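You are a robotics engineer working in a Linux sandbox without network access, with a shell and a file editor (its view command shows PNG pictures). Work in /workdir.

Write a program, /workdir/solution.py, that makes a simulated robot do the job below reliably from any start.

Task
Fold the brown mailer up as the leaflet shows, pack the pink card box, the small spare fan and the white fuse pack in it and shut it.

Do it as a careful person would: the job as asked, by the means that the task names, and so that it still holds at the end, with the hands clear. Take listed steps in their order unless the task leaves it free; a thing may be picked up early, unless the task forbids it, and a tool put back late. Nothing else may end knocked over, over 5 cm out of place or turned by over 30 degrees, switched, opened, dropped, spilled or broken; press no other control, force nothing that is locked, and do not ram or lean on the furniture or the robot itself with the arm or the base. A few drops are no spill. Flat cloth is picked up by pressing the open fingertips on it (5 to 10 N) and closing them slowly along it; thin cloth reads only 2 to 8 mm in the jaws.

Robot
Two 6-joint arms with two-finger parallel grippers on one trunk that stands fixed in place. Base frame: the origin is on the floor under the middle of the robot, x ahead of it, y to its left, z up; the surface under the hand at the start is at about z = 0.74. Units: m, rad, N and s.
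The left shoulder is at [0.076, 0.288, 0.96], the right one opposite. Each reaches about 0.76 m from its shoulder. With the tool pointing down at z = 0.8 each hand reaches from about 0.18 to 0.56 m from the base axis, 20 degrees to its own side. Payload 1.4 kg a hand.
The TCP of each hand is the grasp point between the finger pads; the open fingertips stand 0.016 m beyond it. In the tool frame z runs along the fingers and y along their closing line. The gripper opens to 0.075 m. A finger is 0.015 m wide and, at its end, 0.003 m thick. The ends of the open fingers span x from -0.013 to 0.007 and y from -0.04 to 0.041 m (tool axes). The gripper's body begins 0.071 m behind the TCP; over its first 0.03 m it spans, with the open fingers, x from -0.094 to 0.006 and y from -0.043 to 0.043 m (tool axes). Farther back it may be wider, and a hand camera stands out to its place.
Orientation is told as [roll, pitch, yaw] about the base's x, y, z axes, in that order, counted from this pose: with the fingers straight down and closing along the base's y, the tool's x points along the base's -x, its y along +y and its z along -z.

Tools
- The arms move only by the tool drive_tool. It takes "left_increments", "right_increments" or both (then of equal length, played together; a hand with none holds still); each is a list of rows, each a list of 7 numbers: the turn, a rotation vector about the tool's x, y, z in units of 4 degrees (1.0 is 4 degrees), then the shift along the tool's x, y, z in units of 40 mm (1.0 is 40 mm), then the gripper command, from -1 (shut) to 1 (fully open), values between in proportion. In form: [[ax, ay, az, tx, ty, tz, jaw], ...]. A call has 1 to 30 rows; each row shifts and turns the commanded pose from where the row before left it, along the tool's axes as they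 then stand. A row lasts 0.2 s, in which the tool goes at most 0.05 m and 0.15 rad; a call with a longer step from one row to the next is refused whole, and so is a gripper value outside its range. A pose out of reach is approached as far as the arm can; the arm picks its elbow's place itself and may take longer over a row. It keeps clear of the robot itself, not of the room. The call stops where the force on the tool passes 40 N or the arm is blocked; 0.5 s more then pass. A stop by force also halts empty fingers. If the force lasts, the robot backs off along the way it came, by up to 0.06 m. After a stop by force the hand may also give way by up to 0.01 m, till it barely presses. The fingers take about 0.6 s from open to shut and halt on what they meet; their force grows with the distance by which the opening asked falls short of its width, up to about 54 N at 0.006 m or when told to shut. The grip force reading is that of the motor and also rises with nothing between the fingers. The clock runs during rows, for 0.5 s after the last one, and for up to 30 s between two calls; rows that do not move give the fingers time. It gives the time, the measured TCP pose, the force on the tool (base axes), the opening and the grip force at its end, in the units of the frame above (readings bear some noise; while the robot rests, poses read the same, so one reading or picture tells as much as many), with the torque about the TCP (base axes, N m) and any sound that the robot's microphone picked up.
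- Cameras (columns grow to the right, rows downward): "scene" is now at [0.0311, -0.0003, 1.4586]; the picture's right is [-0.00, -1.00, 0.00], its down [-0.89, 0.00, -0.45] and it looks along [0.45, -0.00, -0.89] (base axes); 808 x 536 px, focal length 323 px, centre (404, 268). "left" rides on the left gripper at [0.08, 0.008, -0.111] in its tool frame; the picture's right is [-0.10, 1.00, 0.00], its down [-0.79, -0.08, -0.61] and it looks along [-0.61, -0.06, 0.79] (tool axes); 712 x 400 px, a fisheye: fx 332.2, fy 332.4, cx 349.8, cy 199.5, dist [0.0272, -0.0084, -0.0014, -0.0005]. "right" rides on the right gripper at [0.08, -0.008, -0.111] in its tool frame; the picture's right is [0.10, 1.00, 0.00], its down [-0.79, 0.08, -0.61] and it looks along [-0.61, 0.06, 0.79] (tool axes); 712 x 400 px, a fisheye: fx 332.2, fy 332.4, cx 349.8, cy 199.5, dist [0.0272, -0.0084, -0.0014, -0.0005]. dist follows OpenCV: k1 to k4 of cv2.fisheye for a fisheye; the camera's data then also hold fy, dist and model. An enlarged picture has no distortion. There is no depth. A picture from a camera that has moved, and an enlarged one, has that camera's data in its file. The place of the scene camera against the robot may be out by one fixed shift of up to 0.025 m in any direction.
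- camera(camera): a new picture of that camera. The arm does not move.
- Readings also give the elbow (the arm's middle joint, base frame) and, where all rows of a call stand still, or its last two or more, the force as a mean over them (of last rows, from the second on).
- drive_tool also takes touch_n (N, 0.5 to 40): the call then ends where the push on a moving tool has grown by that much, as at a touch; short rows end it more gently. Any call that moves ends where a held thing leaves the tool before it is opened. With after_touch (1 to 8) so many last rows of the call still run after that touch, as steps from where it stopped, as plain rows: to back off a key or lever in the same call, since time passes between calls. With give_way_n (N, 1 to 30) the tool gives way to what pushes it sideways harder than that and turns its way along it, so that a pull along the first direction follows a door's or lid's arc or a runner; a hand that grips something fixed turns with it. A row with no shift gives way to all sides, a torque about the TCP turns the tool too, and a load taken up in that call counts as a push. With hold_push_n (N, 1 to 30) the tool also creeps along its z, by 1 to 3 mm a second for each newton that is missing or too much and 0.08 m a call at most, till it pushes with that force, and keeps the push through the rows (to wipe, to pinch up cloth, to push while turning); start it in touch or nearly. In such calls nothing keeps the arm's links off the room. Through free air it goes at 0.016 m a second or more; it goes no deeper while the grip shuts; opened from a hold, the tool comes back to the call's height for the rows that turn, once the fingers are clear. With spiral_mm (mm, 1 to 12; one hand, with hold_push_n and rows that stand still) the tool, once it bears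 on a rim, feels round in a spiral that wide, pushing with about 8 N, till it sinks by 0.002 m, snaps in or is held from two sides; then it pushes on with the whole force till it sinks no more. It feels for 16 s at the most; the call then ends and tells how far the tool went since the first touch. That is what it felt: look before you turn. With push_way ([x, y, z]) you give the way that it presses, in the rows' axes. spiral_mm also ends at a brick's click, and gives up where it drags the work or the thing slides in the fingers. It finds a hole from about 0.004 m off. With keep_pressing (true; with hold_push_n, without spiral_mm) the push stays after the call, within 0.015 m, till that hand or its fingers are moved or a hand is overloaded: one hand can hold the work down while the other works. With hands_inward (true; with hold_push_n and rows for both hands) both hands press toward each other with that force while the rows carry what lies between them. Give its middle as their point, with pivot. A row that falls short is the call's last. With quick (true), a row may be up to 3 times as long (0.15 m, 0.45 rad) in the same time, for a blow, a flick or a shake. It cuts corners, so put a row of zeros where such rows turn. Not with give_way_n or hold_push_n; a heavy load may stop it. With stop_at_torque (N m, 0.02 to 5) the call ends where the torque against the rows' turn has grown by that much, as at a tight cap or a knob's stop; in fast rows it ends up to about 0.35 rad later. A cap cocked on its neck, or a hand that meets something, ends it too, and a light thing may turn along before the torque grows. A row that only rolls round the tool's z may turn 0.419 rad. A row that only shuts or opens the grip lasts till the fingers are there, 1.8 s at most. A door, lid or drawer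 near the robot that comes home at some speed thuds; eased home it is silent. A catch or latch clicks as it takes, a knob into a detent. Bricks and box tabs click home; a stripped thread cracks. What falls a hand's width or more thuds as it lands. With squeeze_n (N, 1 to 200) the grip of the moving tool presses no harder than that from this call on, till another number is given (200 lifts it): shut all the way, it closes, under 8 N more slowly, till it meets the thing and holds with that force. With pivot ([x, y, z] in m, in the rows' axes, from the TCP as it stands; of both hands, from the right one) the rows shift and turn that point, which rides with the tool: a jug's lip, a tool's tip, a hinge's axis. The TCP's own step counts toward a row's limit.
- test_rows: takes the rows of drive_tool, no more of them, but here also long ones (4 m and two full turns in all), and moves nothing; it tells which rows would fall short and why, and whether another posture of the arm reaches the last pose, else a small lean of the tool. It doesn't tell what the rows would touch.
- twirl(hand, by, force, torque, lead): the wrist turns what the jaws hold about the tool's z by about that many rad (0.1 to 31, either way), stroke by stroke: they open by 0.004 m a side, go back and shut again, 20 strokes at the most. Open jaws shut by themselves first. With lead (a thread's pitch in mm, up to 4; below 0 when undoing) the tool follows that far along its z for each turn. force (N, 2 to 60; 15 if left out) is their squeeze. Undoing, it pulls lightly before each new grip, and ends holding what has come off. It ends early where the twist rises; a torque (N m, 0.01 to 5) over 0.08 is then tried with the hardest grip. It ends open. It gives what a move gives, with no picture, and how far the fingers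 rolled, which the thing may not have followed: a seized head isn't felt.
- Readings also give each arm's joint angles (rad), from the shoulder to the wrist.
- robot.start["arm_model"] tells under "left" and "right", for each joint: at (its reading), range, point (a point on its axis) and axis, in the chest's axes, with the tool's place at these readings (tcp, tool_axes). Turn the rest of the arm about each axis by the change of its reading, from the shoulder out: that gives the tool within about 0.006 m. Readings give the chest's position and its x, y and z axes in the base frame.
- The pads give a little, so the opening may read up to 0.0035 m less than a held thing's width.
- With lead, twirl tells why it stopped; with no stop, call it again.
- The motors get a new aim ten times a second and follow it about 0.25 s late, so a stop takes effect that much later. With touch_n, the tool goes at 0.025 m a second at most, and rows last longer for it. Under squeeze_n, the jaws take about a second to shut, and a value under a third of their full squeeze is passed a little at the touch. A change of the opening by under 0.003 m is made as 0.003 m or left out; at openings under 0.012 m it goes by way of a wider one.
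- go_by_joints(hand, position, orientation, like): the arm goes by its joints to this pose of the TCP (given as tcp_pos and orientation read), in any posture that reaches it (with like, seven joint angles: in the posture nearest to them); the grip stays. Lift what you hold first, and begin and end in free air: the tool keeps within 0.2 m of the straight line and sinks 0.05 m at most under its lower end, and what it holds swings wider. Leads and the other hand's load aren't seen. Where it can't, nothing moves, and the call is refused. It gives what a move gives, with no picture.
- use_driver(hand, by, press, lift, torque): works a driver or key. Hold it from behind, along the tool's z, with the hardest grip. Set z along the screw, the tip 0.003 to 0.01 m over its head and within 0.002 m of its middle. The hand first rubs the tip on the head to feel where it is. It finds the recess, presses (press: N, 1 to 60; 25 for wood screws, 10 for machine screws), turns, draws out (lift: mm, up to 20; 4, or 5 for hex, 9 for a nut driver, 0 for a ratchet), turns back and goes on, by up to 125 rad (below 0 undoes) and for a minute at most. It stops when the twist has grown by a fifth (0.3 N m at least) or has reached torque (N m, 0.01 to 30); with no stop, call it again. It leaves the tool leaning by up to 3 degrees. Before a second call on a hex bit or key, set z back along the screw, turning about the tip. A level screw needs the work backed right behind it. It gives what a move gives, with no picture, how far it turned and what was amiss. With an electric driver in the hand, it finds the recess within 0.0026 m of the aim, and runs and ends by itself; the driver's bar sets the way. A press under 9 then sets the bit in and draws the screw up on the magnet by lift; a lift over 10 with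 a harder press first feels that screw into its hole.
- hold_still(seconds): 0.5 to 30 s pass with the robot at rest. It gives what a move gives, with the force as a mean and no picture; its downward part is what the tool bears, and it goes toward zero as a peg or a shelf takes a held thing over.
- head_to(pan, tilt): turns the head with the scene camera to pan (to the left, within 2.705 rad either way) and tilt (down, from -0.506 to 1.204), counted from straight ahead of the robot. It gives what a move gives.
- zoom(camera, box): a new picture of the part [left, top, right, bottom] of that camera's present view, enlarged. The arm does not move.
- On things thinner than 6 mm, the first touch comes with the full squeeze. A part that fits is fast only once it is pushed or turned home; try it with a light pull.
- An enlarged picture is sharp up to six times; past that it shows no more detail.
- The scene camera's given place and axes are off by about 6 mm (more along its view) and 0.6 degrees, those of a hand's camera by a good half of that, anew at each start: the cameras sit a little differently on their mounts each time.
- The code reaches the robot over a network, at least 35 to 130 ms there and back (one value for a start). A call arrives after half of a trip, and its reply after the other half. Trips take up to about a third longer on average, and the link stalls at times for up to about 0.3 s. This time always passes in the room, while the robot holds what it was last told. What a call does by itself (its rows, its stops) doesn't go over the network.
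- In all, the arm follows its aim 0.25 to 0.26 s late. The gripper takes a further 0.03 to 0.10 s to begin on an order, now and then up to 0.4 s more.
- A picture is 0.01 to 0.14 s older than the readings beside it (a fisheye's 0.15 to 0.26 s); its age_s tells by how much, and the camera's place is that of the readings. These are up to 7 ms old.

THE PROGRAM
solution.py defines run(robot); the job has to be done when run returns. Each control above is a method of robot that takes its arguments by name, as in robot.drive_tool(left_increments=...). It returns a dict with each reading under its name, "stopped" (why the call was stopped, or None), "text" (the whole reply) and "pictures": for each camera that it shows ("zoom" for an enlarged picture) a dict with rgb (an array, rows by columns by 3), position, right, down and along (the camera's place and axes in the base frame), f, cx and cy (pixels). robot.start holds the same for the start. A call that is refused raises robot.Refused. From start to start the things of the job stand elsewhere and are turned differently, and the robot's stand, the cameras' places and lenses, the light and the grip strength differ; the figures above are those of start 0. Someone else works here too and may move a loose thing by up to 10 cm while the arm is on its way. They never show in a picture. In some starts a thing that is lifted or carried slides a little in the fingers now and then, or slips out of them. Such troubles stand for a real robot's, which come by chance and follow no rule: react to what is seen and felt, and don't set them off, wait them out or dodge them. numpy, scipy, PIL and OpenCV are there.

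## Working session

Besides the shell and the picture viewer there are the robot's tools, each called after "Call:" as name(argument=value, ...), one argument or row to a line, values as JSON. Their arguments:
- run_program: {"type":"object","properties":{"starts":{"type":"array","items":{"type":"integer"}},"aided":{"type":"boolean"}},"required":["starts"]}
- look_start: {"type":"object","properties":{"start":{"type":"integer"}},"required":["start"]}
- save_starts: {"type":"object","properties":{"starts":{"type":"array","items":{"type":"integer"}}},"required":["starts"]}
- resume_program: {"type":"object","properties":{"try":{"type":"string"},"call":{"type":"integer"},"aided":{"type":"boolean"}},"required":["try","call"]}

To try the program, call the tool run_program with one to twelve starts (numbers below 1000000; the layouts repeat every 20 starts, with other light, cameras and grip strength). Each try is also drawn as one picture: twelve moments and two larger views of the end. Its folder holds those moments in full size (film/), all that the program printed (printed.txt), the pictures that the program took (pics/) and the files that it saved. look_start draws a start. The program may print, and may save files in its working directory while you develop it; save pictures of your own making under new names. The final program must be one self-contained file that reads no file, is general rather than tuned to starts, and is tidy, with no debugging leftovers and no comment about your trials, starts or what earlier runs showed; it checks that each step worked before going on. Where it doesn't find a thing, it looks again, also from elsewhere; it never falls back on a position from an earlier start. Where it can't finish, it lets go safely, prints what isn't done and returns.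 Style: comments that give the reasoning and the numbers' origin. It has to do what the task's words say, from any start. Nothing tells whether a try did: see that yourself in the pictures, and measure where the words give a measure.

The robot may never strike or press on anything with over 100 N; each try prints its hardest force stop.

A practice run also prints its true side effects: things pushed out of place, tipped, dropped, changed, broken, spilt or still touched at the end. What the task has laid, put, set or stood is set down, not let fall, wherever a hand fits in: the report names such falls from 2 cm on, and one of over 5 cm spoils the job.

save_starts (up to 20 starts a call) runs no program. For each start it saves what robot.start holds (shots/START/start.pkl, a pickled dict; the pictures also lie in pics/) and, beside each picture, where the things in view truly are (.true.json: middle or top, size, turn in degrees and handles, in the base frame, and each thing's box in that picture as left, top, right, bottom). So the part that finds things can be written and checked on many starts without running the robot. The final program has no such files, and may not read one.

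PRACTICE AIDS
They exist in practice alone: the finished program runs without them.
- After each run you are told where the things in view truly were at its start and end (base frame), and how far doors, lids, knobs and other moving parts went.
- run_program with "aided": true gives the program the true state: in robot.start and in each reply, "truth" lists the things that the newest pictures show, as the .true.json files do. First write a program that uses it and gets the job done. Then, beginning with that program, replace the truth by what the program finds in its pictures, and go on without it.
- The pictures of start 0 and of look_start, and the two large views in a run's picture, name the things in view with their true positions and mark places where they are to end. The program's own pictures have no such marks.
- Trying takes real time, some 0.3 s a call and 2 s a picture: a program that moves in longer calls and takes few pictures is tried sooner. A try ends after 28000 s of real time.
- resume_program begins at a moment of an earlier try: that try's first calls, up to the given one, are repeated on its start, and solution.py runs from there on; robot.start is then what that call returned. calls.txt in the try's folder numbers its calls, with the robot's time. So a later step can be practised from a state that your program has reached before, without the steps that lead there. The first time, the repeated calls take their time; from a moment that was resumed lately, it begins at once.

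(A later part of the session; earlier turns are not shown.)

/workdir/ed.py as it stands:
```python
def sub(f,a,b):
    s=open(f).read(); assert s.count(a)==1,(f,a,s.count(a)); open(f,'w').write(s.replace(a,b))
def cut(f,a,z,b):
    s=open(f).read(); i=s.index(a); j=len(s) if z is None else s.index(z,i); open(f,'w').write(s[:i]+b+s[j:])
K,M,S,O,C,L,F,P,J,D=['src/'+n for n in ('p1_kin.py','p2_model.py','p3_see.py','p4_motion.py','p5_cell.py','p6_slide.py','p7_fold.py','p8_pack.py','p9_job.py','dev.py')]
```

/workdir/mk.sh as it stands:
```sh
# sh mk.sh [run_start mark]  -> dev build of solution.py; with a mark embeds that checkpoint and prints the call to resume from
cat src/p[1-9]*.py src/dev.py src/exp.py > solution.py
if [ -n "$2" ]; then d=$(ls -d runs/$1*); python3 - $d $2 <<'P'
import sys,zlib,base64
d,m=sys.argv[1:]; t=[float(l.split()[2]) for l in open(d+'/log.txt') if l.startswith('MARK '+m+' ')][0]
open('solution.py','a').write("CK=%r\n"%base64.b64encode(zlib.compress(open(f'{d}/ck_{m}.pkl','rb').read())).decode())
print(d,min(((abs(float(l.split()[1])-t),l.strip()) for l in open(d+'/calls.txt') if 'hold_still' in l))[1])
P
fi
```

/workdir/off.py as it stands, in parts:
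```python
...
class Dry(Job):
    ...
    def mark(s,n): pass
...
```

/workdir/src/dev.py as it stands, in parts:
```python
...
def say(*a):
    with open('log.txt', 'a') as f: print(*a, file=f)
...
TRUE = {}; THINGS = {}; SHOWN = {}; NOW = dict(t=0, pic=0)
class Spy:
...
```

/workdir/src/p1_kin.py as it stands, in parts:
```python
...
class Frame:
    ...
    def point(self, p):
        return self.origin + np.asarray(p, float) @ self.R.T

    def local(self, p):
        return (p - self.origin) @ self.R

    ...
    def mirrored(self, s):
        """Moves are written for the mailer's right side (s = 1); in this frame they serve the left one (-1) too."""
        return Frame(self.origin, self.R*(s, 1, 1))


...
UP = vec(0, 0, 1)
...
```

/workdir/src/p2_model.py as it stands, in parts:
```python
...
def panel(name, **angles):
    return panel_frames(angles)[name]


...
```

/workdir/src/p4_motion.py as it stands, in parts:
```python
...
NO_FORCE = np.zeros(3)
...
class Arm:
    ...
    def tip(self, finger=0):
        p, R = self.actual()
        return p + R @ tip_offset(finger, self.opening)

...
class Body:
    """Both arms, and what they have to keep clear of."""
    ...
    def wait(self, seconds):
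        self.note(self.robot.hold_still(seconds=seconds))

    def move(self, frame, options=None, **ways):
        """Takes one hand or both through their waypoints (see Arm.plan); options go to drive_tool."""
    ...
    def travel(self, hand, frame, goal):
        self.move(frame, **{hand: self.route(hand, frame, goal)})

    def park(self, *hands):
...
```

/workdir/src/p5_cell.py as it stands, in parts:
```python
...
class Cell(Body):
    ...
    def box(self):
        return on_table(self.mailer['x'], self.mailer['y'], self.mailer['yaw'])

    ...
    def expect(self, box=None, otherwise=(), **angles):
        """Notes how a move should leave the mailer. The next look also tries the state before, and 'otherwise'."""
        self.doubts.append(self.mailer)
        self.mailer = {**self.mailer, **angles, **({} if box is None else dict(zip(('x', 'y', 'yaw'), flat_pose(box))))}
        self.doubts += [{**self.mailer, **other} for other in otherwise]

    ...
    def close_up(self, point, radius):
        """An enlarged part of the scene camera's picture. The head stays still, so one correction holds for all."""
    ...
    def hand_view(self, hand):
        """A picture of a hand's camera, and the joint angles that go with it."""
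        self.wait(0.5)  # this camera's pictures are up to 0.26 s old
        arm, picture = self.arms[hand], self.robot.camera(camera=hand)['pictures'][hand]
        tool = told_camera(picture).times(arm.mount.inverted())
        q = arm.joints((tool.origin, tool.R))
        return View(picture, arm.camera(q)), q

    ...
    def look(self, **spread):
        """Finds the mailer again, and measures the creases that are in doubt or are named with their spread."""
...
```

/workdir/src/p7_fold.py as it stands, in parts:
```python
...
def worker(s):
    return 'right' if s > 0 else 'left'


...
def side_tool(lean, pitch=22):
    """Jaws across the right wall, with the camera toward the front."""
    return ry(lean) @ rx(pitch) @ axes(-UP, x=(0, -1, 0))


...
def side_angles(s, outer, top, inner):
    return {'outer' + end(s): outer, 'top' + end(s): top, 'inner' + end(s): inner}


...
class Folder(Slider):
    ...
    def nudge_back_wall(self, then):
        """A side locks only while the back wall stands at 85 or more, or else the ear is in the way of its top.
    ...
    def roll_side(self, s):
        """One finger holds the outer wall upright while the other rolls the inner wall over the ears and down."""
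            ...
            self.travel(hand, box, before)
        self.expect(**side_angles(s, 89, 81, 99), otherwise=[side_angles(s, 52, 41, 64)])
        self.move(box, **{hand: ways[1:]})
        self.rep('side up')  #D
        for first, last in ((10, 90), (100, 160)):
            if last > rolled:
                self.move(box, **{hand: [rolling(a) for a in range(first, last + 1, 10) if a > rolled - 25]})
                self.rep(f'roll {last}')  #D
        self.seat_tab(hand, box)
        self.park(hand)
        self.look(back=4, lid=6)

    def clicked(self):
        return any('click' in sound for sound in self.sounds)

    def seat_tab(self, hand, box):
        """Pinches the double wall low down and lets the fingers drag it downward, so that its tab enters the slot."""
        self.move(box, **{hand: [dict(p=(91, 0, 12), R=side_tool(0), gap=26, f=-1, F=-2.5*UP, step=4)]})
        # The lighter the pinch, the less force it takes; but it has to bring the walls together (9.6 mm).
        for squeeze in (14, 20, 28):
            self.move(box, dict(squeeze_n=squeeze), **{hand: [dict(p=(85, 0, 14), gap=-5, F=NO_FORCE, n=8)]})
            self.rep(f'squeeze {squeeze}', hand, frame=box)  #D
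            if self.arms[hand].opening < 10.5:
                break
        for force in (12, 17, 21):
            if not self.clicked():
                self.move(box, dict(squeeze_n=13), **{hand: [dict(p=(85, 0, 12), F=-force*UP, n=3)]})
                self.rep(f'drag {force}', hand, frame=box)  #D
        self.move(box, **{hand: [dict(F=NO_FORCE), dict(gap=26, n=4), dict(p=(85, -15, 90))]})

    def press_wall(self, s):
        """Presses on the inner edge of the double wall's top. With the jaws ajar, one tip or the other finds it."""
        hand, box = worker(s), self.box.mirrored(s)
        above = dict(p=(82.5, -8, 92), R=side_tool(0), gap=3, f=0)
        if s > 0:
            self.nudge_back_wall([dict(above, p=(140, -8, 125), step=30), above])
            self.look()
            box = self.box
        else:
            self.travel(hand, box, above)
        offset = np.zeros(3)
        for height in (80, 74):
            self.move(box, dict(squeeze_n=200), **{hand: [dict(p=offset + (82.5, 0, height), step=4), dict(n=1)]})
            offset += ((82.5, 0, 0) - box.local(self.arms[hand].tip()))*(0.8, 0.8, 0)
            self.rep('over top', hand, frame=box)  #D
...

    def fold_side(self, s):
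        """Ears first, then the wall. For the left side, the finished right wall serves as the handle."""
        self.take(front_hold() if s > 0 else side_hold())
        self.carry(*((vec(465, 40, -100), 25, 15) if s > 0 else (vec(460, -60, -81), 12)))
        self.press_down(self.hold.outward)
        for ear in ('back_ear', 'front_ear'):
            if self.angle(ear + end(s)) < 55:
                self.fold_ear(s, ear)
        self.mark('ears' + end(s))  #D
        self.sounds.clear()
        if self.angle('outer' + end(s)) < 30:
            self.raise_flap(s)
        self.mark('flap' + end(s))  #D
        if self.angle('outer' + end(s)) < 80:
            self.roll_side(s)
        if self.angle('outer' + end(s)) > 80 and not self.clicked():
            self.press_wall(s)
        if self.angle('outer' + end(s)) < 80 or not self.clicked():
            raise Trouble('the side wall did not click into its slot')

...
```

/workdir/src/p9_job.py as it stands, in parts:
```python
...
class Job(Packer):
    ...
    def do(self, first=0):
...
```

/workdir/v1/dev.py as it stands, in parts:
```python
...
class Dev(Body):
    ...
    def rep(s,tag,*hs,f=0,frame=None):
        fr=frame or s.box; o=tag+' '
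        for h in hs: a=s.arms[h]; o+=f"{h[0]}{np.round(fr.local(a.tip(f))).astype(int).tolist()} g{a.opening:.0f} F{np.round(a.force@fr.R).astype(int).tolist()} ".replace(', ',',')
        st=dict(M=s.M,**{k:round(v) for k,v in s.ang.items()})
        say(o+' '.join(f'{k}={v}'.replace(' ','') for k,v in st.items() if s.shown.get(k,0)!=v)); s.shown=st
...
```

```bash
cd /workdir && grep -v -e '   search' -e '   fit' -e ' lag \[' runs/063_start2/log.txt | cut -c1-200 | sed -n '/MARK flapR/,$p' | head -24;  grep -v -e '   search' -e '   fit' -e ' lag \[' runs/063_start15/log.txt | cut -c1-200 | sed -n '/MARK flapR/,$p' | head -24
cat > e_.py <<'E'
from ed import *
sub(F,"        for force in (12, 17, 21):\n","        self.mark('squeezed' + hand)  #D\n        for force in (12, 17, 21):\n")
E
python3 e_.py
cat > src/exp.py <<'E'
STOP = True; LAST = 10
def seat(s, hand, box):
    s.move(box, **{hand: [dict(p=(91, 0, 12), R=side_tool(0), gap=26, f=-1, F=-2.5*UP, step=4)]}); s.rep('ready', hand, frame=box)
    s.mark('ready')
    for squeeze in (14, 20, 28):
        s.move(box, dict(squeeze_n=squeeze), **{hand: [dict(p=(85, 0, 14), gap=-5, F=NO_FORCE, n=8)]})
        s.rep(f'squeeze {squeeze}', hand, frame=box); say(TRUE)
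        if s.arms[hand].opening < 10.5: break
    s.mark('squeezed'); s.hand_view('right'); s.hand_view('left'); s.close_up(box.point((80, 0, 20)), 70)
    for gap in (11, 14, 18, 26):
        s.move(box, **{hand: [dict(gap=gap, n=4)]}); s.rep(f'gap {gap}', hand, frame=box)
    s.hand_view('right'); s.hand_view('left')
    raise SystemExit
Folder.seat_tab = seat
def run(robot):
    job = Job(Spy(robot)); job.resume()
    try: job.roll_side(-1)
    except SystemExit: pass
E
sh mk.sh 071_start12 flapL
```

```text
MARK flapR 1580.8
1595 nudged r[117,53,112] g0.0 F[1,-8,2] z=5 tilt=6 front=93 outerR=35 back=92 wingR=6
1603 side up z=1 tilt=0 front=87 innerR=3 outerR=90 topR=4 back=86 beR=90 wingR=1
1607 roll 90 innerR=10 topR=88
1611 roll 160 feR=93 innerR=61 topR=98
1615 squeeze 14 r[77,1,16] g25.5 F[5,-4,-1] feR=89 innerR=67 topR=95
1617 squeeze 20 r[80,1,16] g18.4 F[4,-3,-1] innerR=94 topR=76
1619 squeeze 28 r[85,0,15] g8.7 F[1,-1,0] innerR=111 topR=69
1621 drag 14 r[85,-2,12] g8.7 F[1,0,-19] 
1622 drag 18 r[86,-3,11] g8.7 F[-2,2,-22] 
1624 drag 22 r[87,-4,8] g8.7 F[-1,3,-25] innerR=109 topR=71
1625 drag 25 r[89,-7,3] g8.9 F[-1,1,-27] innerR=107 topR=73
   seen #135 wrong0 n204 x=468(-6.3~0.1) y=38(-1.4~0.1) yaw=-100(-0.4~0.1) outerR=89(-0.8~0.3) topR=81(+4.8~10.0) innerR=99(-2.7~10.0) back=86(+0.2~0.4) lid=-19(-1.6~0.7)
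1652 nudged r[115,54,112] g0.0 F[0,-6,2] z=4 tilt=4 front=91 innerR=100 topR=79 back=91 wingR=8
   TIGHT hands,stand,leaflet [ -7. 168. 276.]
   TIGHT hands,stand,leaflet [-11. 163. 276.]
1660 over top r[93,-9,93] g0.0 F[-9,7,-8] z=1 tilt=0 front=88 wingR=0
   TIGHT hands,stand,leaflet [-22. 162. 276.]
   NOTE right hand out of reach, approached as far as the arm can: row 1 (row 1: the arm would meet the other arm; short by 0.011 m and 0.052 rad)
1661 TROUBLE it found no way there; nothing moved l[-55,-54,29] g2.1 F[-1,0,-12] r[93,-9,93] g0.0 F[-7,6,-8] 
['do:1932', '<lambda>:1904', 'fold_side:1632', 'press_wall:1609', 'move:786', 'call:1966', 'call:67', '_answer:53']
   TIGHT hands,stand,leaflet [-22. 168. 276.]
   NOTE right hand out of reach, approached as far as the arm can: row 2 (row 2: the arm would meet the other arm; short by 0.011 m and 0.017 rad)
MARK flapR 1659.6
1674 nudged r[121,57,114] g0.0 F[-1,-7,1] z=5 tilt=5 wingR=8 back=90 outerR=31 front=93
1682 side up z=1 tilt=0 wingR=0 beR=89 back=86 outerR=88 topR=4 innerR=4 front=88
1686 roll 90 back=84 outerR=90 topR=80 innerR=10
1690 roll 160 topR=96 innerR=62
1694 squeeze 14 r[79,1,17] g23.6 F[2,-1,0] topR=92 innerR=71 feR=89
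1696 squeeze 20 r[80,1,17] g21.5 F[2,-2,0] topR=84 innerR=81
1699 squeeze 28 r[85,1,17] g8.7 F[0,0,0] topR=70 innerR=110
1700 drag 14 r[85,-2,14] g8.7 F[0,0,-18] 
1702 drag 18 r[87,-2,13] g8.7 F[-1,1,-21] 
1703 drag 22 r[88,-5,11] g8.7 F[0,0,-23] 
1704 drag 25 r[90,-7,6] g8.7 F[-2,2,-26] topR=72 innerR=108
   seen #142 wrong0 n213 x=460(-4.8~0.1) y=39(-2.6~0.1) yaw=-100(-1.1~0.1) outerR=88(-1.2~0.3) topR=81(+4.6~10.0) innerR=99(-3.7~10.0) back=86(+0.5~0.4) lid=-22(-1.6~0.8)
1732 nudged r[119,57,113] g0.0 F[1,-7,2] z=4 tilt=4 wingR=8 back=91 topR=78 innerR=101 front=91
   TIGHT hands,stand,leaflet [ -8. 163. 190.]
   TIGHT hands,stand,leaflet [-12. 163. 330.]
1739 over top r[88,-7,92] g0.0 F[-5,6,-7] z=1 tilt=0 wingR=0 front=88
   TIGHT hands,stand,leaflet [-19. 160. 330.]
   NOTE right hand out of reach, approached as far as the arm can: row 2 (row 2: the arm would meet the other arm; short by 0.009 m and 0.035 rad)
1741 TROUBLE an arm came too near the robot itself l[-54,-55,24] g2.1 F[0,0,-13] r[88,-7,92] g0.0 F[-2,1,0] 
['do:1932', '<lambda>:1904', 'fold_side:1632', 'press_wall:1609', 'move:789']
   TIGHT hands,stand,leaflet [ -2. 163. 330.]
   TIGHT hands,stand,leaflet [  0. 163. 330.]
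== 5 fold the right side
runs/071_start12 380 1046.4 s hold_still
```

Call:
resume_program(
  try="071_start12",
  call=380,
  aided=true,
)

```text
start 12: the program ran to its end; ended at 1089 s after 25 calls; force stops 0; side effects: spares box right side is still touched; spares box right inner is still touched; picture: runs/072_start12/film.png
truly, at the start (base frame, m): brown mailer middle [0.495, -0.156, 0.741], turned 31.0 degrees; pink card box middle [0.505, -0.424, 0.748], turned 88.0 degrees; brown mailer inside top [0.493, -0.153, 0.743], turned 31.0 degrees; small spare fan middle [0.351, 0.165, 0.748], turned -77.0 degrees; white fuse pack middle [0.404, -0.495, 0.748], turned 62.0 degrees; brown mailer left lid wing middle [0.324, -0.068, 0.741], turned to 0.0 degrees (shut 90.0, open 0.0); brown mailer tuck flap middle [0.369, 0.051, 0.741], turned to -0.0 degrees (shut 90.0, open 0.0); brown mailer lid middle [0.41, -0.016, 0.741], turned to -0.0 degrees (shut 90.0, open 0.0); brown mailer left back ear middle [0.361, -0.142, 0.741], turned to 0.0 degrees (shut 90.0, open 0.0); brown mailer back wall middle [0.452, -0.085, 0.741], turned to -0.0 degrees (shut 90.0, open 0.0); brown mailer left inner wall middle [0.334, -0.254, 0.741], turned to -0.0 degrees (shut 90.0, open 0.0); brown mailer left wall top middle [0.363, -0.237, 0.741], turned to -0.0 degrees (shut 90.0, open 0.0); brown mailer left front ear middle [0.445, -0.282, 0.741], turned to -0.0 degrees (shut 90.0, open 0.0); brown mailer right lid wing middle [0.495, 0.036, 0.741], turned to 0.0 degrees (shut 90.0, open 0.0); brown mailer left outer wall middle [0.392, -0.218, 0.741], turned to -0.0 degrees (shut 90.0, open 0.0); brown mailer right back ear middle [0.545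, -0.031, 0.741], turned to 0.0 degrees (shut 90.0, open 0.0)
truly, at the end (base frame, m): brown mailer middle [0.453, -0.06, 0.742], turned -81.0 degrees; pink card box middle [0.505, -0.424, 0.748], turned 88.0 degrees; brown mailer inside top [0.457, -0.06, 0.743], turned -81.0 degrees; small spare fan middle [0.404, 0.354, 0.748], turned -90.0 degrees; brown mailer left inner wall middle [0.441, 0.019, 0.777], turned to 107.6 degrees (shut 90.0, open 0.0); brown mailer left outer wall middle [0.439, 0.027, 0.774], turned to 89.8 degrees (shut 90.0, open 0.0); brown mailer right inner wall middle [0.466, -0.141, 0.775], turned to 96.7 degrees (shut 90.0, open 0.0); brown mailer right outer wall middle [0.467, -0.148, 0.773], turned to 89.7 degrees (shut 90.0, open 0.0); brown mailer right wall top middle [0.466, -0.144, 0.805], turned to 83.7 degrees (shut 90.0, open 0.0); brown mailer left front ear middle [0.411, 0.019, 0.773], turned to 89.5 degrees (shut 90.0, open 0.0); brown mailer right front ear middle [0.437, -0.149, 0.772], turned to 89.4 degrees (shut 90.0, open 0.0); brown mailer left wall top middle [0.44, 0.024, 0.806], turned to 69.8 degrees (shut 90.0, open 0.0); brown mailer right back ear middle [0.495, -0.14, 0.772], turned to 89.4 degrees (shut 90.0, open 0.0); brown mailer front wall middle [0.402, -0.068, 0.773], turned to 88.8 degrees (shut 90.0, open 0.0); brown mailer back wall middle [0.505, -0.052, 0.773], turned to 88.9 degrees (shut 90.0, open 0.0); brown mailer right lid wing middle [0.539, -0.148, 0.851], turned to 0.3 degrees (shut 90.0, open 0.0)
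truly, parts that move: brown mailer left lid wing turns from 90 (shut) to 0 (open) degrees: 0 at the start, -1.3 to 0.1 on the way, -1.3 at the end; brown mailer tuck flap turns from 90 (shut) to 0 (open) degrees: -0 at the start, -0 to -0 on the way, -0 at the end; brown mailer lid turns from 90 (shut) to 0 (open) degrees: -0 at the start, -21 to -0 on the way, -21 at the end; brown mailer left back ear turns from 90 (shut) to 0 (open) degrees: 0 at the start, -17.7 to 142.3 on the way, 89.5 at the end; brown mailer back wall turns from 90 (shut) to 0 (open) degrees: -0 at the start, -0 to 88.9 on the way, 88.9 at the end; brown mailer left inner wall turns from 90 (shut) to 0 (open) degrees: -0 at the start, -0 to 110.2 on the way, 107.6 at the end; brown mailer left wall top turns from 90 (shut) to 0 (open) degrees: -0 at the start, -0 to 99.4 on the way, 69.8 at the end; brown mailer left front ear turns from 90 (shut) to 0 (open) degrees: -0 at the start, -0.2 to 154.4 on the way, 89.5 at the end
```

```bash
cd /workdir && cut -c1-520 runs/072_start12/log.txt | grep -v -e '   search' -e '   fit'; ls runs/072_start12/pics; grep -n "def montage" -A12 off.py | cut -c1-200
```

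```text
1061 side up x=453 y=-60 z=2 yaw=-81 innerR=97 outerR=90 topR=84 beR=90 front=89 back=89 lid=-21 feL=90 beL=89 outerL=88 topL=4 innerL=3 feR=89
1065 roll 90 outerL=90 topL=79 innerL=10
1068 roll 160 z=0 topL=99 innerL=55
1069 ready l[77,4,16] g26.2 F[-4,3,-5] innerL=60
MARK ready 1070.5
1073 squeeze 14 l[78,4,18] g23.7 F[3,-2,0] topL=95 innerL=67
{'x': 453.0, 'y': -60.0, 'z': 0.6000000000000227, 'yaw': -81.0, 'tilt': 0, 'innerR': 96.9, 'outerR': 89.7, 'topR': 83.5, 'back_earR': 89.4, 'front': 88.8, 'wingR': 0.4, 'back': 88.9, 'lid': -21.0, 'front_earL': 89.4, 'back_earL': 89.4, 'tuck': -0.0, 'outerL': 89.1, 'topL': 94.9, 'innerL': 67.2, 'wingL': -1.3, 'front_earR': 89.4}
1076 squeeze 20 l[79,3,19] g20.5 F[4,-4,0] topL=86 innerL=80
{'x': 453.0, 'y': -60.0, 'z': 0.6000000000000227, 'yaw': -81.0, 'tilt': 0, 'innerR': 96.8, 'outerR': 89.8, 'topR': 83.6, 'back_earR': 89.5, 'front': 88.8, 'wingR': 0.4, 'back': 88.9, 'lid': -21.0, 'front_earL': 89.4, 'back_earL': 89.4, 'tuck': -0.0, 'outerL': 89.0, 'topL': 86.0, 'innerL': 79.8, 'wingL': -1.3, 'front_earR': 89.4}
1078 squeeze 28 l[83,2,18] g9.2 F[-3,3,-1] topL=70 innerL=110
{'x': 453.0, 'y': -60.0, 'z': 0.6000000000000227, 'yaw': -81.0, 'tilt': 0, 'innerR': 96.9, 'outerR': 89.6, 'topR': 83.6, 'back_earR': 89.4, 'front': 88.8, 'wingR': 0.4, 'back': 88.9, 'lid': -21.0, 'front_earL': 89.7, 'back_earL': 89.6, 'tuck': -0.0, 'outerL': 90.1, 'topL': 70.0, 'innerL': 110.2, 'wingL': -1.3, 'front_earR': 89.4}
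MARK squeezed 1078.7
1083 gap 11 l[84,3,18] g10.8 F[2,-2,0] innerL=108
1084 gap 14 l[83,3,18] g13.8 F[0,-1,0] 
1086 gap 18 l[83,2,18] g17.7 F[-1,-1,0] 
1087 gap 26 l[83,2,18] g25.8 F[-1,1,-1] 
436_scene.json
436_scene.png
449_right.json
449_right.png
451_left.json
451_left.png
452_zoom.json
452_zoom.png
458_right.json
458_right.png
460_left.json
460_left.png
16:def montage(ims,n=3,s=0.6,name='pics/a.png'):
17-    W,H=int(808*s),int(536*s); o=[]
18-    for a in ims:
19-        k=min(W/a.shape[1],H/a.shape[0]); a=cv2.resize(a,None,fx=k,fy=k,interpolation=cv2.INTER_AREA); z=np.zeros((H,W,3),'u1'); z[:min(H,a.shape[0]),:min(W,a.shape[1])]=a[:H,:W]; o.append(z)
20-    while len(o)%n: o.append(o[0]*0)
21-    cv2.imwrite(name,np.vstack([np.hstack(o[i:i+n]) for i in range(0,len(o),n)])[...,::-1])
22-class Fake:
23-    Refused=ZeroDivisionError
24-    def __init__(s,n): s.start=pickle.load(open(f'shots/{n}/start.pkl','rb')); s.calls=0; s.rows=0
25-def fake_table(edge,left=475,right=516,leaflet=420):
26-    t=Table.__new__(Table); t.edge=edge; t.ends=dict(left=left,right=right); t.leaflet=block((edge+leaflet,1200),(-200,200),(TABLE,1100))
27-    t.bare=((MAP[...,0]>edge)&(MAP[...,0]<edge+leaflet)&(MAP[...,1]<left)&(MAP[...,1]>-right)).astype('u1'); return t
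28-class Dry(Job):
```

```bash
cd /workdir && cat > mont.py <<'E'
import sys,cv2,numpy as np
n=int(sys.argv[1]); s=float(sys.argv[2]); W,H=int(808*s),int(536*s); o=[]
for f in sys.argv[3:]:
    a=cv2.imread(f); k=min(W/a.shape[1],H/a.shape[0]); a=cv2.resize(a,None,fx=k,fy=k,interpolation=cv2.INTER_AREA); z=np.zeros((H,W,3),'u1'); z[:min(H,a.shape[0]),:min(W,a.shape[1])]=a[:H,:W]; o.append(z)
while len(o)%n: o.append(o[0]*0)
cv2.imwrite('pics/a.png',np.vstack([np.hstack(o[i:i+n]) for i in range(0,len(o),n)]))
E
cd runs/072_start12/pics && python3 -c "
import subprocess
" ; cd /workdir; python3 mont.py 2 0.85 runs/072_start12/pics/{452_zoom,458_right,451_left,460_left}.png
```

```text
(no output)
```

View /workdir/pics/a.png

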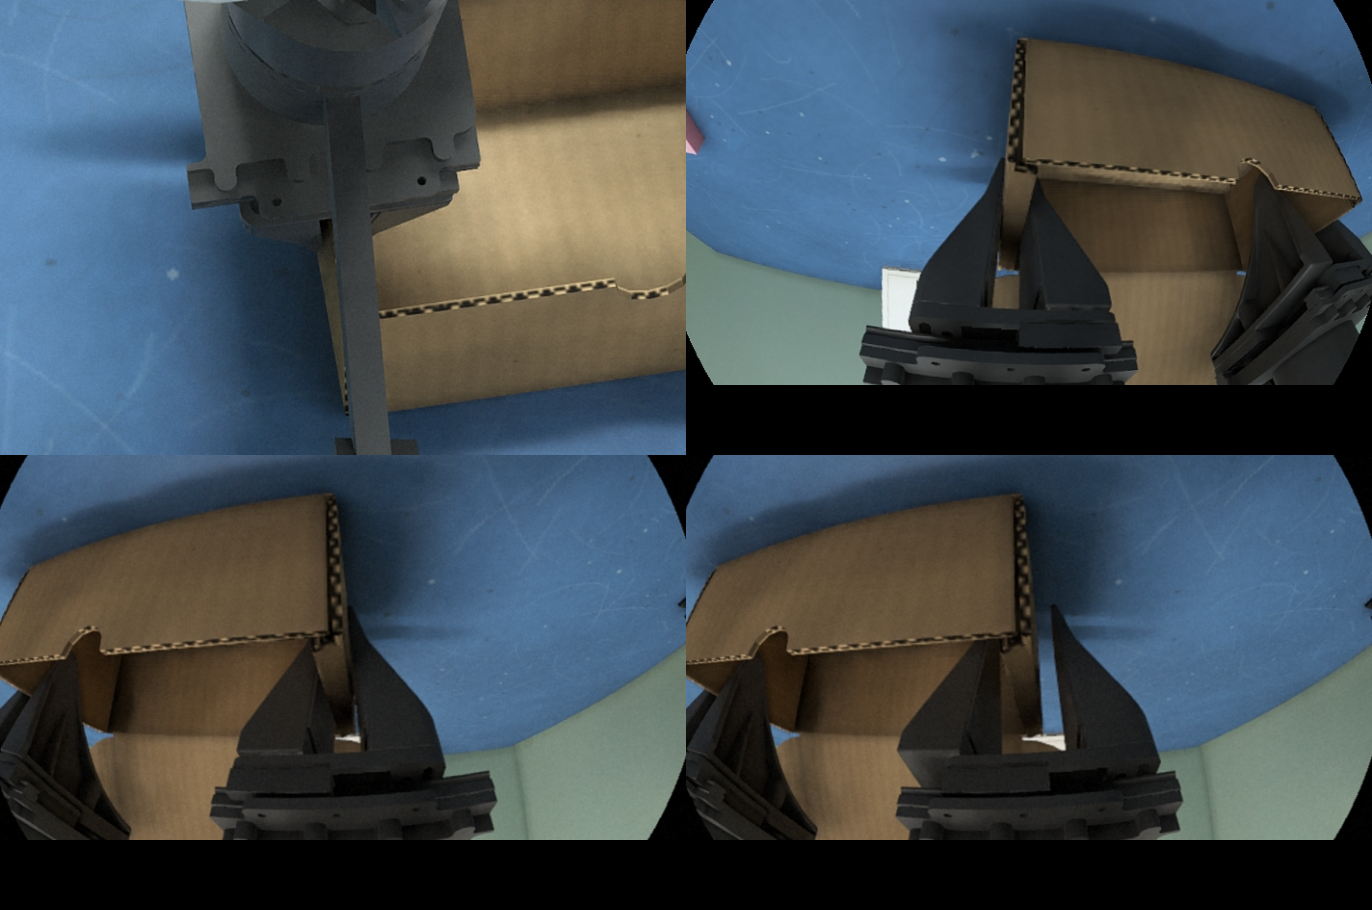

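```bash
cd /workdir && cat > src/exp.py <<'E'
STOP = True; LAST = 10
def run(robot):
    s = Job(Spy(robot)); s.resume(); hand = 'left'; box = s.box.mirrored(-1); arm = s.arms[hand]
    middle = box.local(arm.tip())*(1, 0, 0); say(middle)
    s.move(box, dict(squeeze_n=200), **{hand: [dict(gap=16, n=4), dict(p=middle + 84*UP, step=10), dict(gap=3, n=3)]}); s.rep('up', hand, frame=box)
    offset = np.zeros(3)
    for height in (80, 75):
        offset += (middle - box.local(arm.tip()))*(0.8, 0.8, 0)
        s.move(box, **{hand: [dict(p=middle + offset + height*UP, step=3), dict(n=1)]}); s.rep('over', hand, frame=box)
    s.hand_view(hand)
    for force in (2, 5, 8, 11, 14, 17, 20):
        if not s.clicked():
            s.move(box, **{hand: [dict(p=middle + offset + 70*UP, F=-force*UP, n=3)]}); s.rep(f'press {force}', hand, frame=box); say('    ', TRUE['topL'], TRUE['innerL'], TRUE['outerL'])
    s.hand_view(hand)
    s.move(box, **{hand: [dict(F=NO_FORCE), dict(by=30*UP)]}); s.rep('done', hand, frame=box)
E
sh mk.sh 072_start12 squeezed
```

```text
runs/072_start12 392 1078.7 s hold_still
```

Call:
resume_program(
  try="072_start12",
  call=392,
  aided=true,
)

```text
start 12: the program ran to its end; ended at 1099 s after 16 calls; force stops 0; side effects: spares box right side is still touched; spares box right inner is still touched; picture: runs/073_start12/film.png
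truly, at the start (base frame, m): brown mailer middle [0.495, -0.156, 0.741], turned 31.0 degrees; pink card box middle [0.505, -0.424, 0.748], turned 88.0 degrees; brown mailer inside top [0.493, -0.153, 0.743], turned 31.0 degrees; small spare fan middle [0.351, 0.165, 0.748], turned -77.0 degrees; white fuse pack middle [0.404, -0.495, 0.748], turned 62.0 degrees; brown mailer left lid wing middle [0.324, -0.068, 0.741], turned to 0.0 degrees (shut 90.0, open 0.0); brown mailer tuck flap middle [0.369, 0.051, 0.741], turned to -0.0 degrees (shut 90.0, open 0.0); brown mailer lid middle [0.41, -0.016, 0.741], turned to -0.0 degrees (shut 90.0, open 0.0); brown mailer left back ear middle [0.361, -0.142, 0.741], turned to 0.0 degrees (shut 90.0, open 0.0); brown mailer back wall middle [0.452, -0.085, 0.741], turned to -0.0 degrees (shut 90.0, open 0.0); brown mailer left inner wall middle [0.334, -0.254, 0.741], turned to -0.0 degrees (shut 90.0, open 0.0); brown mailer left wall top middle [0.363, -0.237, 0.741], turned to -0.0 degrees (shut 90.0, open 0.0); brown mailer left front ear middle [0.445, -0.282, 0.741], turned to -0.0 degrees (shut 90.0, open 0.0); brown mailer right lid wing middle [0.495, 0.036, 0.741], turned to 0.0 degrees (shut 90.0, open 0.0); brown mailer left outer wall middle [0.392, -0.218, 0.741], turned to -0.0 degrees (shut 90.0, open 0.0); brown mailer right back ear middle [0.545, -0.031, 0.741], turned to 0.0 degrees (shut 90.0, open 0.0)
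truly, at the end (base frame, m): brown mailer middle [0.453, -0.06, 0.742], turned -81.0 degrees; pink card box middle [0.505, -0.424, 0.748], turned 88.0 degrees; brown mailer inside top [0.457, -0.06, 0.743], turned -81.0 degrees; small spare fan middle [0.404, 0.354, 0.748], turned -90.0 degrees; brown mailer right inner wall middle [0.466, -0.141, 0.775], turned to 96.8 degrees (shut 90.0, open 0.0); brown mailer right outer wall middle [0.467, -0.148, 0.773], turned to 89.8 degrees (shut 90.0, open 0.0); brown mailer right wall top middle [0.466, -0.144, 0.805], turned to 83.7 degrees (shut 90.0, open 0.0); brown mailer right front ear middle [0.437, -0.149, 0.772], turned to 89.5 degrees (shut 90.0, open 0.0); brown mailer left wall top middle [0.44, 0.024, 0.807], turned to 70.2 degrees (shut 90.0, open 0.0); brown mailer left inner wall middle [0.441, 0.019, 0.777], turned to 106.7 degrees (shut 90.0, open 0.0); brown mailer left lid wing middle [0.508, 0.049, 0.851], turned to -1.3 degrees (shut 90.0, open 0.0); brown mailer left outer wall middle [0.439, 0.027, 0.774], turned to 89.7 degrees (shut 90.0, open 0.0); brown mailer left front ear middle [0.411, 0.019, 0.773], turned to 89.5 degrees (shut 90.0, open 0.0); brown mailer front wall middle [0.402, -0.068, 0.773], turned to 88.9 degrees (shut 90.0, open 0.0); brown mailer right lid wing middle [0.539, -0.148, 0.851], turned to 0.3 degrees (shut 90.0, open 0.0); brown mailer back wall middle [0.505, -0.052, 0.774], turned to 89.0 degrees (shut 90.0, open 0.0)
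truly, parts that move: brown mailer left lid wing turns from 90 (shut) to 0 (open) degrees: 0 at the start, -1.3 to 0 on the way, -1.3 at the end; brown mailer tuck flap turns from 90 (shut) to 0 (open) degrees: -0 at the start, -0 to -0 on the way, -0 at the end; brown mailer lid turns from 90 (shut) to 0 (open) degrees: -0 at the start, -21 to -0 on the way, -21 at the end; brown mailer left back ear turns from 90 (shut) to 0 (open) degrees: 0 at the start, 0 to 90 on the way, 89.5 at the end; brown mailer back wall turns from 90 (shut) to 0 (open) degrees: -0 at the start, -0 to 89 on the way, 89 at the end; brown mailer left inner wall turns from 90 (shut) to 0 (open) degrees: -0 at the start, -0 to 110.2 on the way, 106.7 at the end; brown mailer left wall top turns from 90 (shut) to 0 (open) degrees: -0 at the start, -0 to 99.4 on the way, 70.2 at the end; brown mailer left front ear turns from 90 (shut) to 0 (open) degrees: -0 at the start, -0 to 90.3 on the way, 89.5 at the end
```

```bash
cd /workdir && cut -c1-220 runs/073_start12/log.txt | grep -v -e '   search' -e '   fit'; python3 mont.py 2 0.85 runs/073_start12/pics/*left.png
```

```text
[83.9  0.   0. ]
1083 up l[86,0,80] g3.7 F[0,0,1] x=453 y=-60 yaw=-81 innerL=108 outerL=90 innerR=97 outerR=90 topR=84 feL=90 feR=89 topL=70 beL=90 front=89 back=89 beR=89 lid=-21
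1084 over l[82,4,84] g3.7 F[-3,2,0] 
1086 over l[86,-2,74] g3.7 F[2,-2,-1] 
1088 press 2 l[87,-5,66] g3.5 F[-6,3,-4] 
     70.2 107.2 89.8
1089 press 5 l[87,-5,65] g3.5 F[-2,1,-6] 
     70.4 106.8 89.7
1090 press 8 l[87,-6,65] g3.5 F[-1,-1,-8] 
     70.5 106.7 89.7
1092 press 11 l[88,-6,65] g3.5 F[-2,0,-12] innerL=106
     70.7 106.4 89.7
1093 press 14 l[88,-7,64] g3.5 F[1,-1,-15] 
     70.8 106.3 89.7
1094 press 17 l[88,-7,64] g3.5 F[1,-2,-17] 
     70.9 106.2 89.7
1095 press 20 l[89,-8,63] g3.5 F[0,1,-21] 
     71.0 106.1 89.7
1099 done l[84,-4,100] g3.7 F[1,0,2] 
```

```bash
cd /workdir && cat > src/exp.py <<'E'
STOP = True; LAST = 10
_n = Body.note
def note(s, r): NOW['r'] = r; return _n(s, r)
Body.note = note
def run(robot):
    s = Job(Spy(robot)); s.resume(); hand = 'left'; box = s.box.mirrored(-1); arm = s.arms[hand]
    def show(t):
        o, tp, i = TRUE['outerL'], TRUE['topL'], TRUE['innerL']
        p = panel('innerR', **side_angles(1, o, tp, i)).point((222.1, 0, 0))
        say(t, box.local(arm.tip()), f'g{arm.opening:.2f}', 'grip', NOW['r'][hand+'_gripper_force'], 'F', arm.force@box.R, o, tp, i, f'tab {p[0]:.2f} {p[2]:.2f}')
    s.wait(0.5); show('start')
    s.move(box, dict(squeeze_n=13), **{hand: [dict(n=4)]}); show('13')
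    for force in (6, 9, 12, 15, 18, 21, 24):
        if not s.clicked():
            s.move(box, dict(squeeze_n=13), **{hand: [dict(F=-force*UP, n=2)]}); show(f'drag {force}')
    for sq in (10, 7, 4):
        if not s.clicked():
            s.move(box, dict(squeeze_n=sq), **{hand: [dict(F=-(sq+8)*UP, n=2)]}); show(f'squeeze {sq}')
E
sh mk.sh 072_start12 squeezed
```

```text
runs/072_start12 392 1078.7 s hold_still
```

Call:
resume_program(
  try="072_start12",
  call=392,
  aided=true,
)

```text
start 12: the program ran to its end; ended at 1085 s after 7 calls; force stops 0; side effects: spares box right side is still touched; spares box right inner is still touched; spares box left side is still touched; spares box left inner is still touched; picture: runs/074_start12/film.png
truly, at the start (base frame, m): brown mailer middle [0.495, -0.156, 0.741], turned 31.0 degrees; pink card box middle [0.505, -0.424, 0.748], turned 88.0 degrees; brown mailer inside top [0.493, -0.153, 0.743], turned 31.0 degrees; small spare fan middle [0.351, 0.165, 0.748], turned -77.0 degrees; white fuse pack middle [0.404, -0.495, 0.748], turned 62.0 degrees; brown mailer left lid wing middle [0.324, -0.068, 0.741], turned to 0.0 degrees (shut 90.0, open 0.0); brown mailer tuck flap middle [0.369, 0.051, 0.741], turned to -0.0 degrees (shut 90.0, open 0.0); brown mailer lid middle [0.41, -0.016, 0.741], turned to -0.0 degrees (shut 90.0, open 0.0); brown mailer left back ear middle [0.361, -0.142, 0.741], turned to 0.0 degrees (shut 90.0, open 0.0); brown mailer back wall middle [0.452, -0.085, 0.741], turned to -0.0 degrees (shut 90.0, open 0.0); brown mailer left inner wall middle [0.334, -0.254, 0.741], turned to -0.0 degrees (shut 90.0, open 0.0); brown mailer left wall top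 middle [0.363, -0.237, 0.741], turned to -0.0 degrees (shut 90.0, open 0.0); brown mailer left front ear middle [0.445, -0.282, 0.741], turned to -0.0 degrees (shut 90.0, open 0.0); brown mailer right lid wing middle [0.495, 0.036, 0.741], turned to 0.0 degrees (shut 90.0, open 0.0); brown mailer left outer wall middle [0.392, -0.218, 0.741], turned to -0.0 degrees (shut 90.0, open 0.0); brown mailer right back ear middle [0.545, -0.031, 0.741], turned to 0.0 degrees (shut 90.0, open 0.0)
truly, at the end (base frame, m): brown mailer middle [0.453, -0.06, 0.741], turned -81.0 degrees; pink card box middle [0.505, -0.424, 0.748], turned 88.0 degrees; brown mailer inside top [0.457, -0.06, 0.743], turned -81.0 degrees; small spare fan middle [0.404, 0.354, 0.748], turned -90.0 degrees; brown mailer left inner wall middle [0.44, 0.021, 0.775], turned to 100.0 degrees (shut 90.0, open 0.0); brown mailer left outer wall middle [0.439, 0.027, 0.773], turned to 89.9 degrees (shut 90.0, open 0.0); brown mailer right inner wall middle [0.466, -0.141, 0.775], turned to 97.0 degrees (shut 90.0, open 0.0); brown mailer right outer wall middle [0.467, -0.148, 0.773], turned to 89.6 degrees (shut 90.0, open 0.0); brown mailer right wall top middle [0.466, -0.144, 0.805], turned to 83.4 degrees (shut 90.0, open 0.0); brown mailer left front ear middle [0.411, 0.019, 0.772], turned to 89.5 degrees (shut 90.0, open 0.0); brown mailer right front ear middle [0.437, -0.149, 0.772], turned to 89.4 degrees (shut 90.0, open 0.0); brown mailer left wall top middle [0.44, 0.024, 0.805], turned to 80.4 degrees (shut 90.0, open 0.0); brown mailer right back ear middle [0.495, -0.14, 0.772], turned to 89.4 degrees (shut 90.0, open 0.0); brown mailer front wall middle [0.402, -0.068, 0.773], turned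 to 88.8 degrees (shut 90.0, open 0.0); brown mailer back wall middle [0.505, -0.052, 0.773], turned to 88.9 degrees (shut 90.0, open 0.0); brown mailer right lid wing middle [0.539, -0.148, 0.851], turned to 0.3 degrees (shut 90.0, open 0.0)
truly, parts that move: brown mailer left lid wing turns from 90 (shut) to 0 (open) degrees: 0 at the start, 0 to 0 on the way, 0 at the end; brown mailer tuck flap turns from 90 (shut) to 0 (open) degrees: -0 at the start, -0 to -0 on the way, -0 at the end; brown mailer lid turns from 90 (shut) to 0 (open) degrees: -0 at the start, -0 to -0 on the way, -0 at the end; brown mailer left back ear turns from 90 (shut) to 0 (open) degrees: 0 at the start, 0 to 0 on the way, 0 at the end; brown mailer back wall turns from 90 (shut) to 0 (open) degrees: -0 at the start, -0 to 88.9 on the way, 88.9 at the end; brown mailer left inner wall turns from 90 (shut) to 0 (open) degrees: -0 at the start, -0 to 109.8 on the way, 100 at the end; brown mailer left wall top turns from 90 (shut) to 0 (open) degrees: -0 at the start, -0 to 80.4 on the way, 80.4 at the end; brown mailer left front ear turns from 90 (shut) to 0 (open) degrees: -0 at the start, -0 to 89.5 on the way, 89.5 at the end
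```

```bash
cd /workdir && cut -c1-220 runs/074_start12/log.txt | grep -v -e '   search' -e '   fit'
```

```text
start [84.2  3.1 18.1] g8.70 grip 24.7 F [ 2.1 -1.8  0. ] 90.0 70.3 109.8 tab 81.91 2.79
13 [83.7  2.7 18.1] g9.00 grip 12.2 F [ 1.6 -0.3  0.3] 90.0 70.3 109.8 tab 81.91 2.79
drag 6 [84.   1.1 16.6] g9.00 grip 12.5 F [ 2.3 -2.1 -8. ] 90.0 70.6 109.5 tab 81.90 2.76
drag 9 [84.8  0.7 15.9] g9.20 grip 12.3 F [  0.2   0.1 -10.3] 89.9 71.6 108.5 tab 81.86 2.66
drag 12 [85.2  0.3 14.6] g9.20 grip 12.8 F [  0.   -0.2 -13.8] 89.8 76.3 103.9 tab 81.82 2.13
   NOTE heard: click
drag 15 [85.6 -1.1 13.8] g9.20 grip 13.5 F [ -2.2   1.7 -16.7] 89.9 80.4 100.0 tab 81.94 1.65
```

```bash
cd /workdir && sed -n 384,396p runs/071_start12/calls.txt | cut -c1-120; cat > solution.py <<'E'
def run(robot):
    def show(t, r):
        T = {t['name'].replace('brown mailer ', ''): t.get('now') for t in r.get('truth', [])}
        print(t, r['left_opening'], r['left_gripper_force'], r['right_gripper_force'], r['left_force'], T.get('left wall top'), T.get('left inner wall'), T.get('left outer wall'))
    show('start', robot.start)
    for q in (13, 10, 16, 13):
        show(q, robot.drive_tool(left_increments=[[0, 0, 0, 0, 0, 0, -1]]*4, squeeze_n=q))
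E
```

```text
384 1065.1 s drive_tool
385 1068.6 s drive_tool
386 1070.3 s drive_tool
387 1072.3 s drive_tool
388 1073.1 s drive_tool
389 1075.5 s drive_tool
390 1077.7 s drive_tool
391 1079.3 s drive_tool
392 1080.4 s drive_tool
393 1081.6 s drive_tool
394 1085.8 s drive_tool
395 1092.5 s drive_tool
396 1095.3 s drive_tool
```

Call:
resume_program(
  try="071_start12",
  call=393,
  aided=true,
)

```text
start 12: the program ran to its end; ended at 1087 s after 4 calls; force stops 0; side effects: spares box right side is still touched; spares box right inner is still touched; spares box left side is still touched; spares box left inner is still touched; picture: runs/075_start12/film.png
truly, at the start (base frame, m): brown mailer middle [0.495, -0.156, 0.741], turned 31.0 degrees; pink card box middle [0.505, -0.424, 0.748], turned 88.0 degrees; brown mailer inside top [0.493, -0.153, 0.743], turned 31.0 degrees; small spare fan middle [0.351, 0.165, 0.748], turned -77.0 degrees; white fuse pack middle [0.404, -0.495, 0.748], turned 62.0 degrees; brown mailer left lid wing middle [0.324, -0.068, 0.741], turned to 0.0 degrees (shut 90.0, open 0.0); brown mailer tuck flap middle [0.369, 0.051, 0.741], turned to -0.0 degrees (shut 90.0, open 0.0); brown mailer lid middle [0.41, -0.016, 0.741], turned to -0.0 degrees (shut 90.0, open 0.0); brown mailer left back ear middle [0.361, -0.142, 0.741], turned to 0.0 degrees (shut 90.0, open 0.0); brown mailer back wall middle [0.452, -0.085, 0.741], turned to -0.0 degrees (shut 90.0, open 0.0); brown mailer left inner wall middle [0.334, -0.254, 0.741], turned to -0.0 degrees (shut 90.0, open 0.0); brown mailer left wall top middle [0.363, -0.237, 0.741], turned to -0.0 degrees (shut 90.0, open 0.0); brown mailer left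 front ear middle [0.445, -0.282, 0.741], turned to -0.0 degrees (shut 90.0, open 0.0); brown mailer right lid wing middle [0.495, 0.036, 0.741], turned to 0.0 degrees (shut 90.0, open 0.0); brown mailer left outer wall middle [0.392, -0.218, 0.741], turned to -0.0 degrees (shut 90.0, open 0.0); brown mailer right back ear middle [0.545, -0.031, 0.741], turned to 0.0 degrees (shut 90.0, open 0.0)
truly, at the end (base frame, m): brown mailer middle [0.452, -0.061, 0.741], turned -81.0 degrees; pink card box middle [0.505, -0.424, 0.748], turned 88.0 degrees; brown mailer inside top [0.456, -0.06, 0.743], turned -81.0 degrees; small spare fan middle [0.404, 0.354, 0.748], turned -90.0 degrees; white fuse pack middle [0.404, -0.495, 0.748], turned 62.0 degrees; brown mailer left outer wall middle [0.438, 0.026, 0.773], turned to 89.8 degrees (shut 90.0, open 0.0); brown mailer left inner wall middle [0.439, 0.02, 0.775], turned to 104.3 degrees (shut 90.0, open 0.0); brown mailer right inner wall middle [0.466, -0.142, 0.775], turned to 96.7 degrees (shut 90.0, open 0.0); brown mailer right outer wall middle [0.467, -0.148, 0.773], turned to 89.6 degrees (shut 90.0, open 0.0); brown mailer right wall top middle [0.466, -0.145, 0.805], turned to 83.8 degrees (shut 90.0, open 0.0); brown mailer left front ear middle [0.409, 0.018, 0.772], turned to 89.5 degrees (shut 90.0, open 0.0); brown mailer right front ear middle [0.437, -0.15, 0.772], turned to 89.4 degrees (shut 90.0, open 0.0); brown mailer left back ear middle [0.467, 0.028, 0.772], turned to 89.5 degrees (shut 90.0, open 0.0); brown mailer left wall top middle [0.438, 0.023, 0.805], turned to 76.0 degrees (shut 90.0, open 0.0); brown mailer front wall middle [0.401, -0.069, 0.773], turned to 88.8 degrees (shut 90.0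, open 0.0); brown mailer right lid wing middle [0.539, -0.148, 0.851], turned to 0.3 degrees (shut 90.0, open 0.0)
truly, parts that move: brown mailer left lid wing turns from 90 (shut) to 0 (open) degrees: 0 at the start, -1.3 to 0 on the way, -1.3 at the end; brown mailer tuck flap turns from 90 (shut) to 0 (open) degrees: -0 at the start, -0 to -0 on the way, -0 at the end; brown mailer lid turns from 90 (shut) to 0 (open) degrees: -0 at the start, -21 to -0 on the way, -21 at the end; brown mailer left back ear turns from 90 (shut) to 0 (open) degrees: 0 at the start, 0 to 90 on the way, 89.5 at the end; brown mailer back wall turns from 90 (shut) to 0 (open) degrees: -0 at the start, -0 to 88.9 on the way, 88.9 at the end; brown mailer left inner wall turns from 90 (shut) to 0 (open) degrees: -0 at the start, -0 to 110.2 on the way, 104.3 at the end; brown mailer left wall top turns from 90 (shut) to 0 (open) degrees: -0 at the start, -0 to 99.4 on the way, 76 at the end; brown mailer left front ear turns from 90 (shut) to 0 (open) degrees: -0 at the start, -0 to 90.3 on the way, 89.5 at the end
start 0.0087 22.1 54.3 [0.1, -0.5, 20.5] 72.0 108.1 89.9
13 0.0087 22.5 53.5 [-0.1, -0.7, 20.4] 73.2 107.0 89.9
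10 0.009 22.7 53.9 [-0.3, -1.0, 20.5] 74.3 105.9 89.8
16 0.009 22.6 53.7 [-1.1, -1.6, 20.9] 75.3 105.0 89.8
13 0.009 22.5 54.3 [-0.2, -0.2, 20.8] 76.0 104.3 89.8
```

```bash
cd /workdir && cat > e_.py <<'E'
from ed import *
cut(F,"    def seat_tab(self, hand, box):","    def fold_side(self, s):",'''    def seat_tab(self, hand, box):
        """Pinches the double wall low down and lets the fingers drag it downward, so that its tab enters the slot."""
        # Up to 28 N bring the walls together (9.6 mm), but the outer finger has to slide and so the drag needs less.
        for squeeze in (32, 45):
            self.move(box, dict(squeeze_n=squeeze), **{hand: [dict(p=(85, 0, 15), gap=-5, f=0, F=NO_FORCE, n=9)]})
            self.rep(f'squeeze {squeeze}', hand, frame=box)  #D
            if self.arms[hand].opening < 10.5:
                break
        # Under a steady push the pads creep along the card. At about 30 N the arm would count as blocked.
        for force, rows in ((12, 5), (16, 3), (20, 3), (21, 15), (22, 15), (23, 25)):
            if not self.clicked():
                self.move(box, dict(squeeze_n=12), **{hand: [dict(F=-force*UP, n=rows)]})
                self.rep(f'drag {force}', hand, frame=box)  #D
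        self.move(box, **{hand: [dict(F=NO_FORCE), dict(gap=26, n=4), dict(p=(85, -15, 90))]})
        self.park(hand)
        self.look(back=4, lid=6)

    def seat_again(self, s):
        """For a double wall that stands although its tab has not clicked."""
        hand, above = worker(s), dict(p=(85, -15, 95), R=side_tool(0), gap=30, f=0)
        if s > 0:
            self.nudge_back_wall([dict(above, p=(140, -15, 125), step=30), above])
        else:
            self.travel(hand, self.box.mirrored(s), above)
        self.move(self.box.mirrored(s), **{hand: [dict(p=(85, 0, 15), step=10)]})
        self.expect(otherwise=[side_angles(s, 52, 41, 64)])
        self.seat_tab(hand, self.box.mirrored(s))

''')
sub(F,"""        self.seat_tab(hand, box)
        self.park(hand)
        self.look(back=4, lid=6)

    def clicked""","""        self.move(box, **{hand: [dict(p=(91, 0, 12), R=side_tool(0), gap=26, f=-1, F=-2.5*UP, step=4)]})
        self.seat_tab(hand, box)

    def clicked""")
sub(F,"self.press_wall(s)","self.seat_again(s)")
E
python3 e_.py
cat > src/exp.py <<'E'
STOP = True; LAST = 99
def run(robot):
    job = Job(Spy(robot)); job.resume()
    job.roll_side(-1)
    if job.clicked(): job.mark('s7'); job.do(7)
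E
sh mk.sh 071_start12 flapL
```

```text
runs/071_start12 380 1046.4 s hold_still
```

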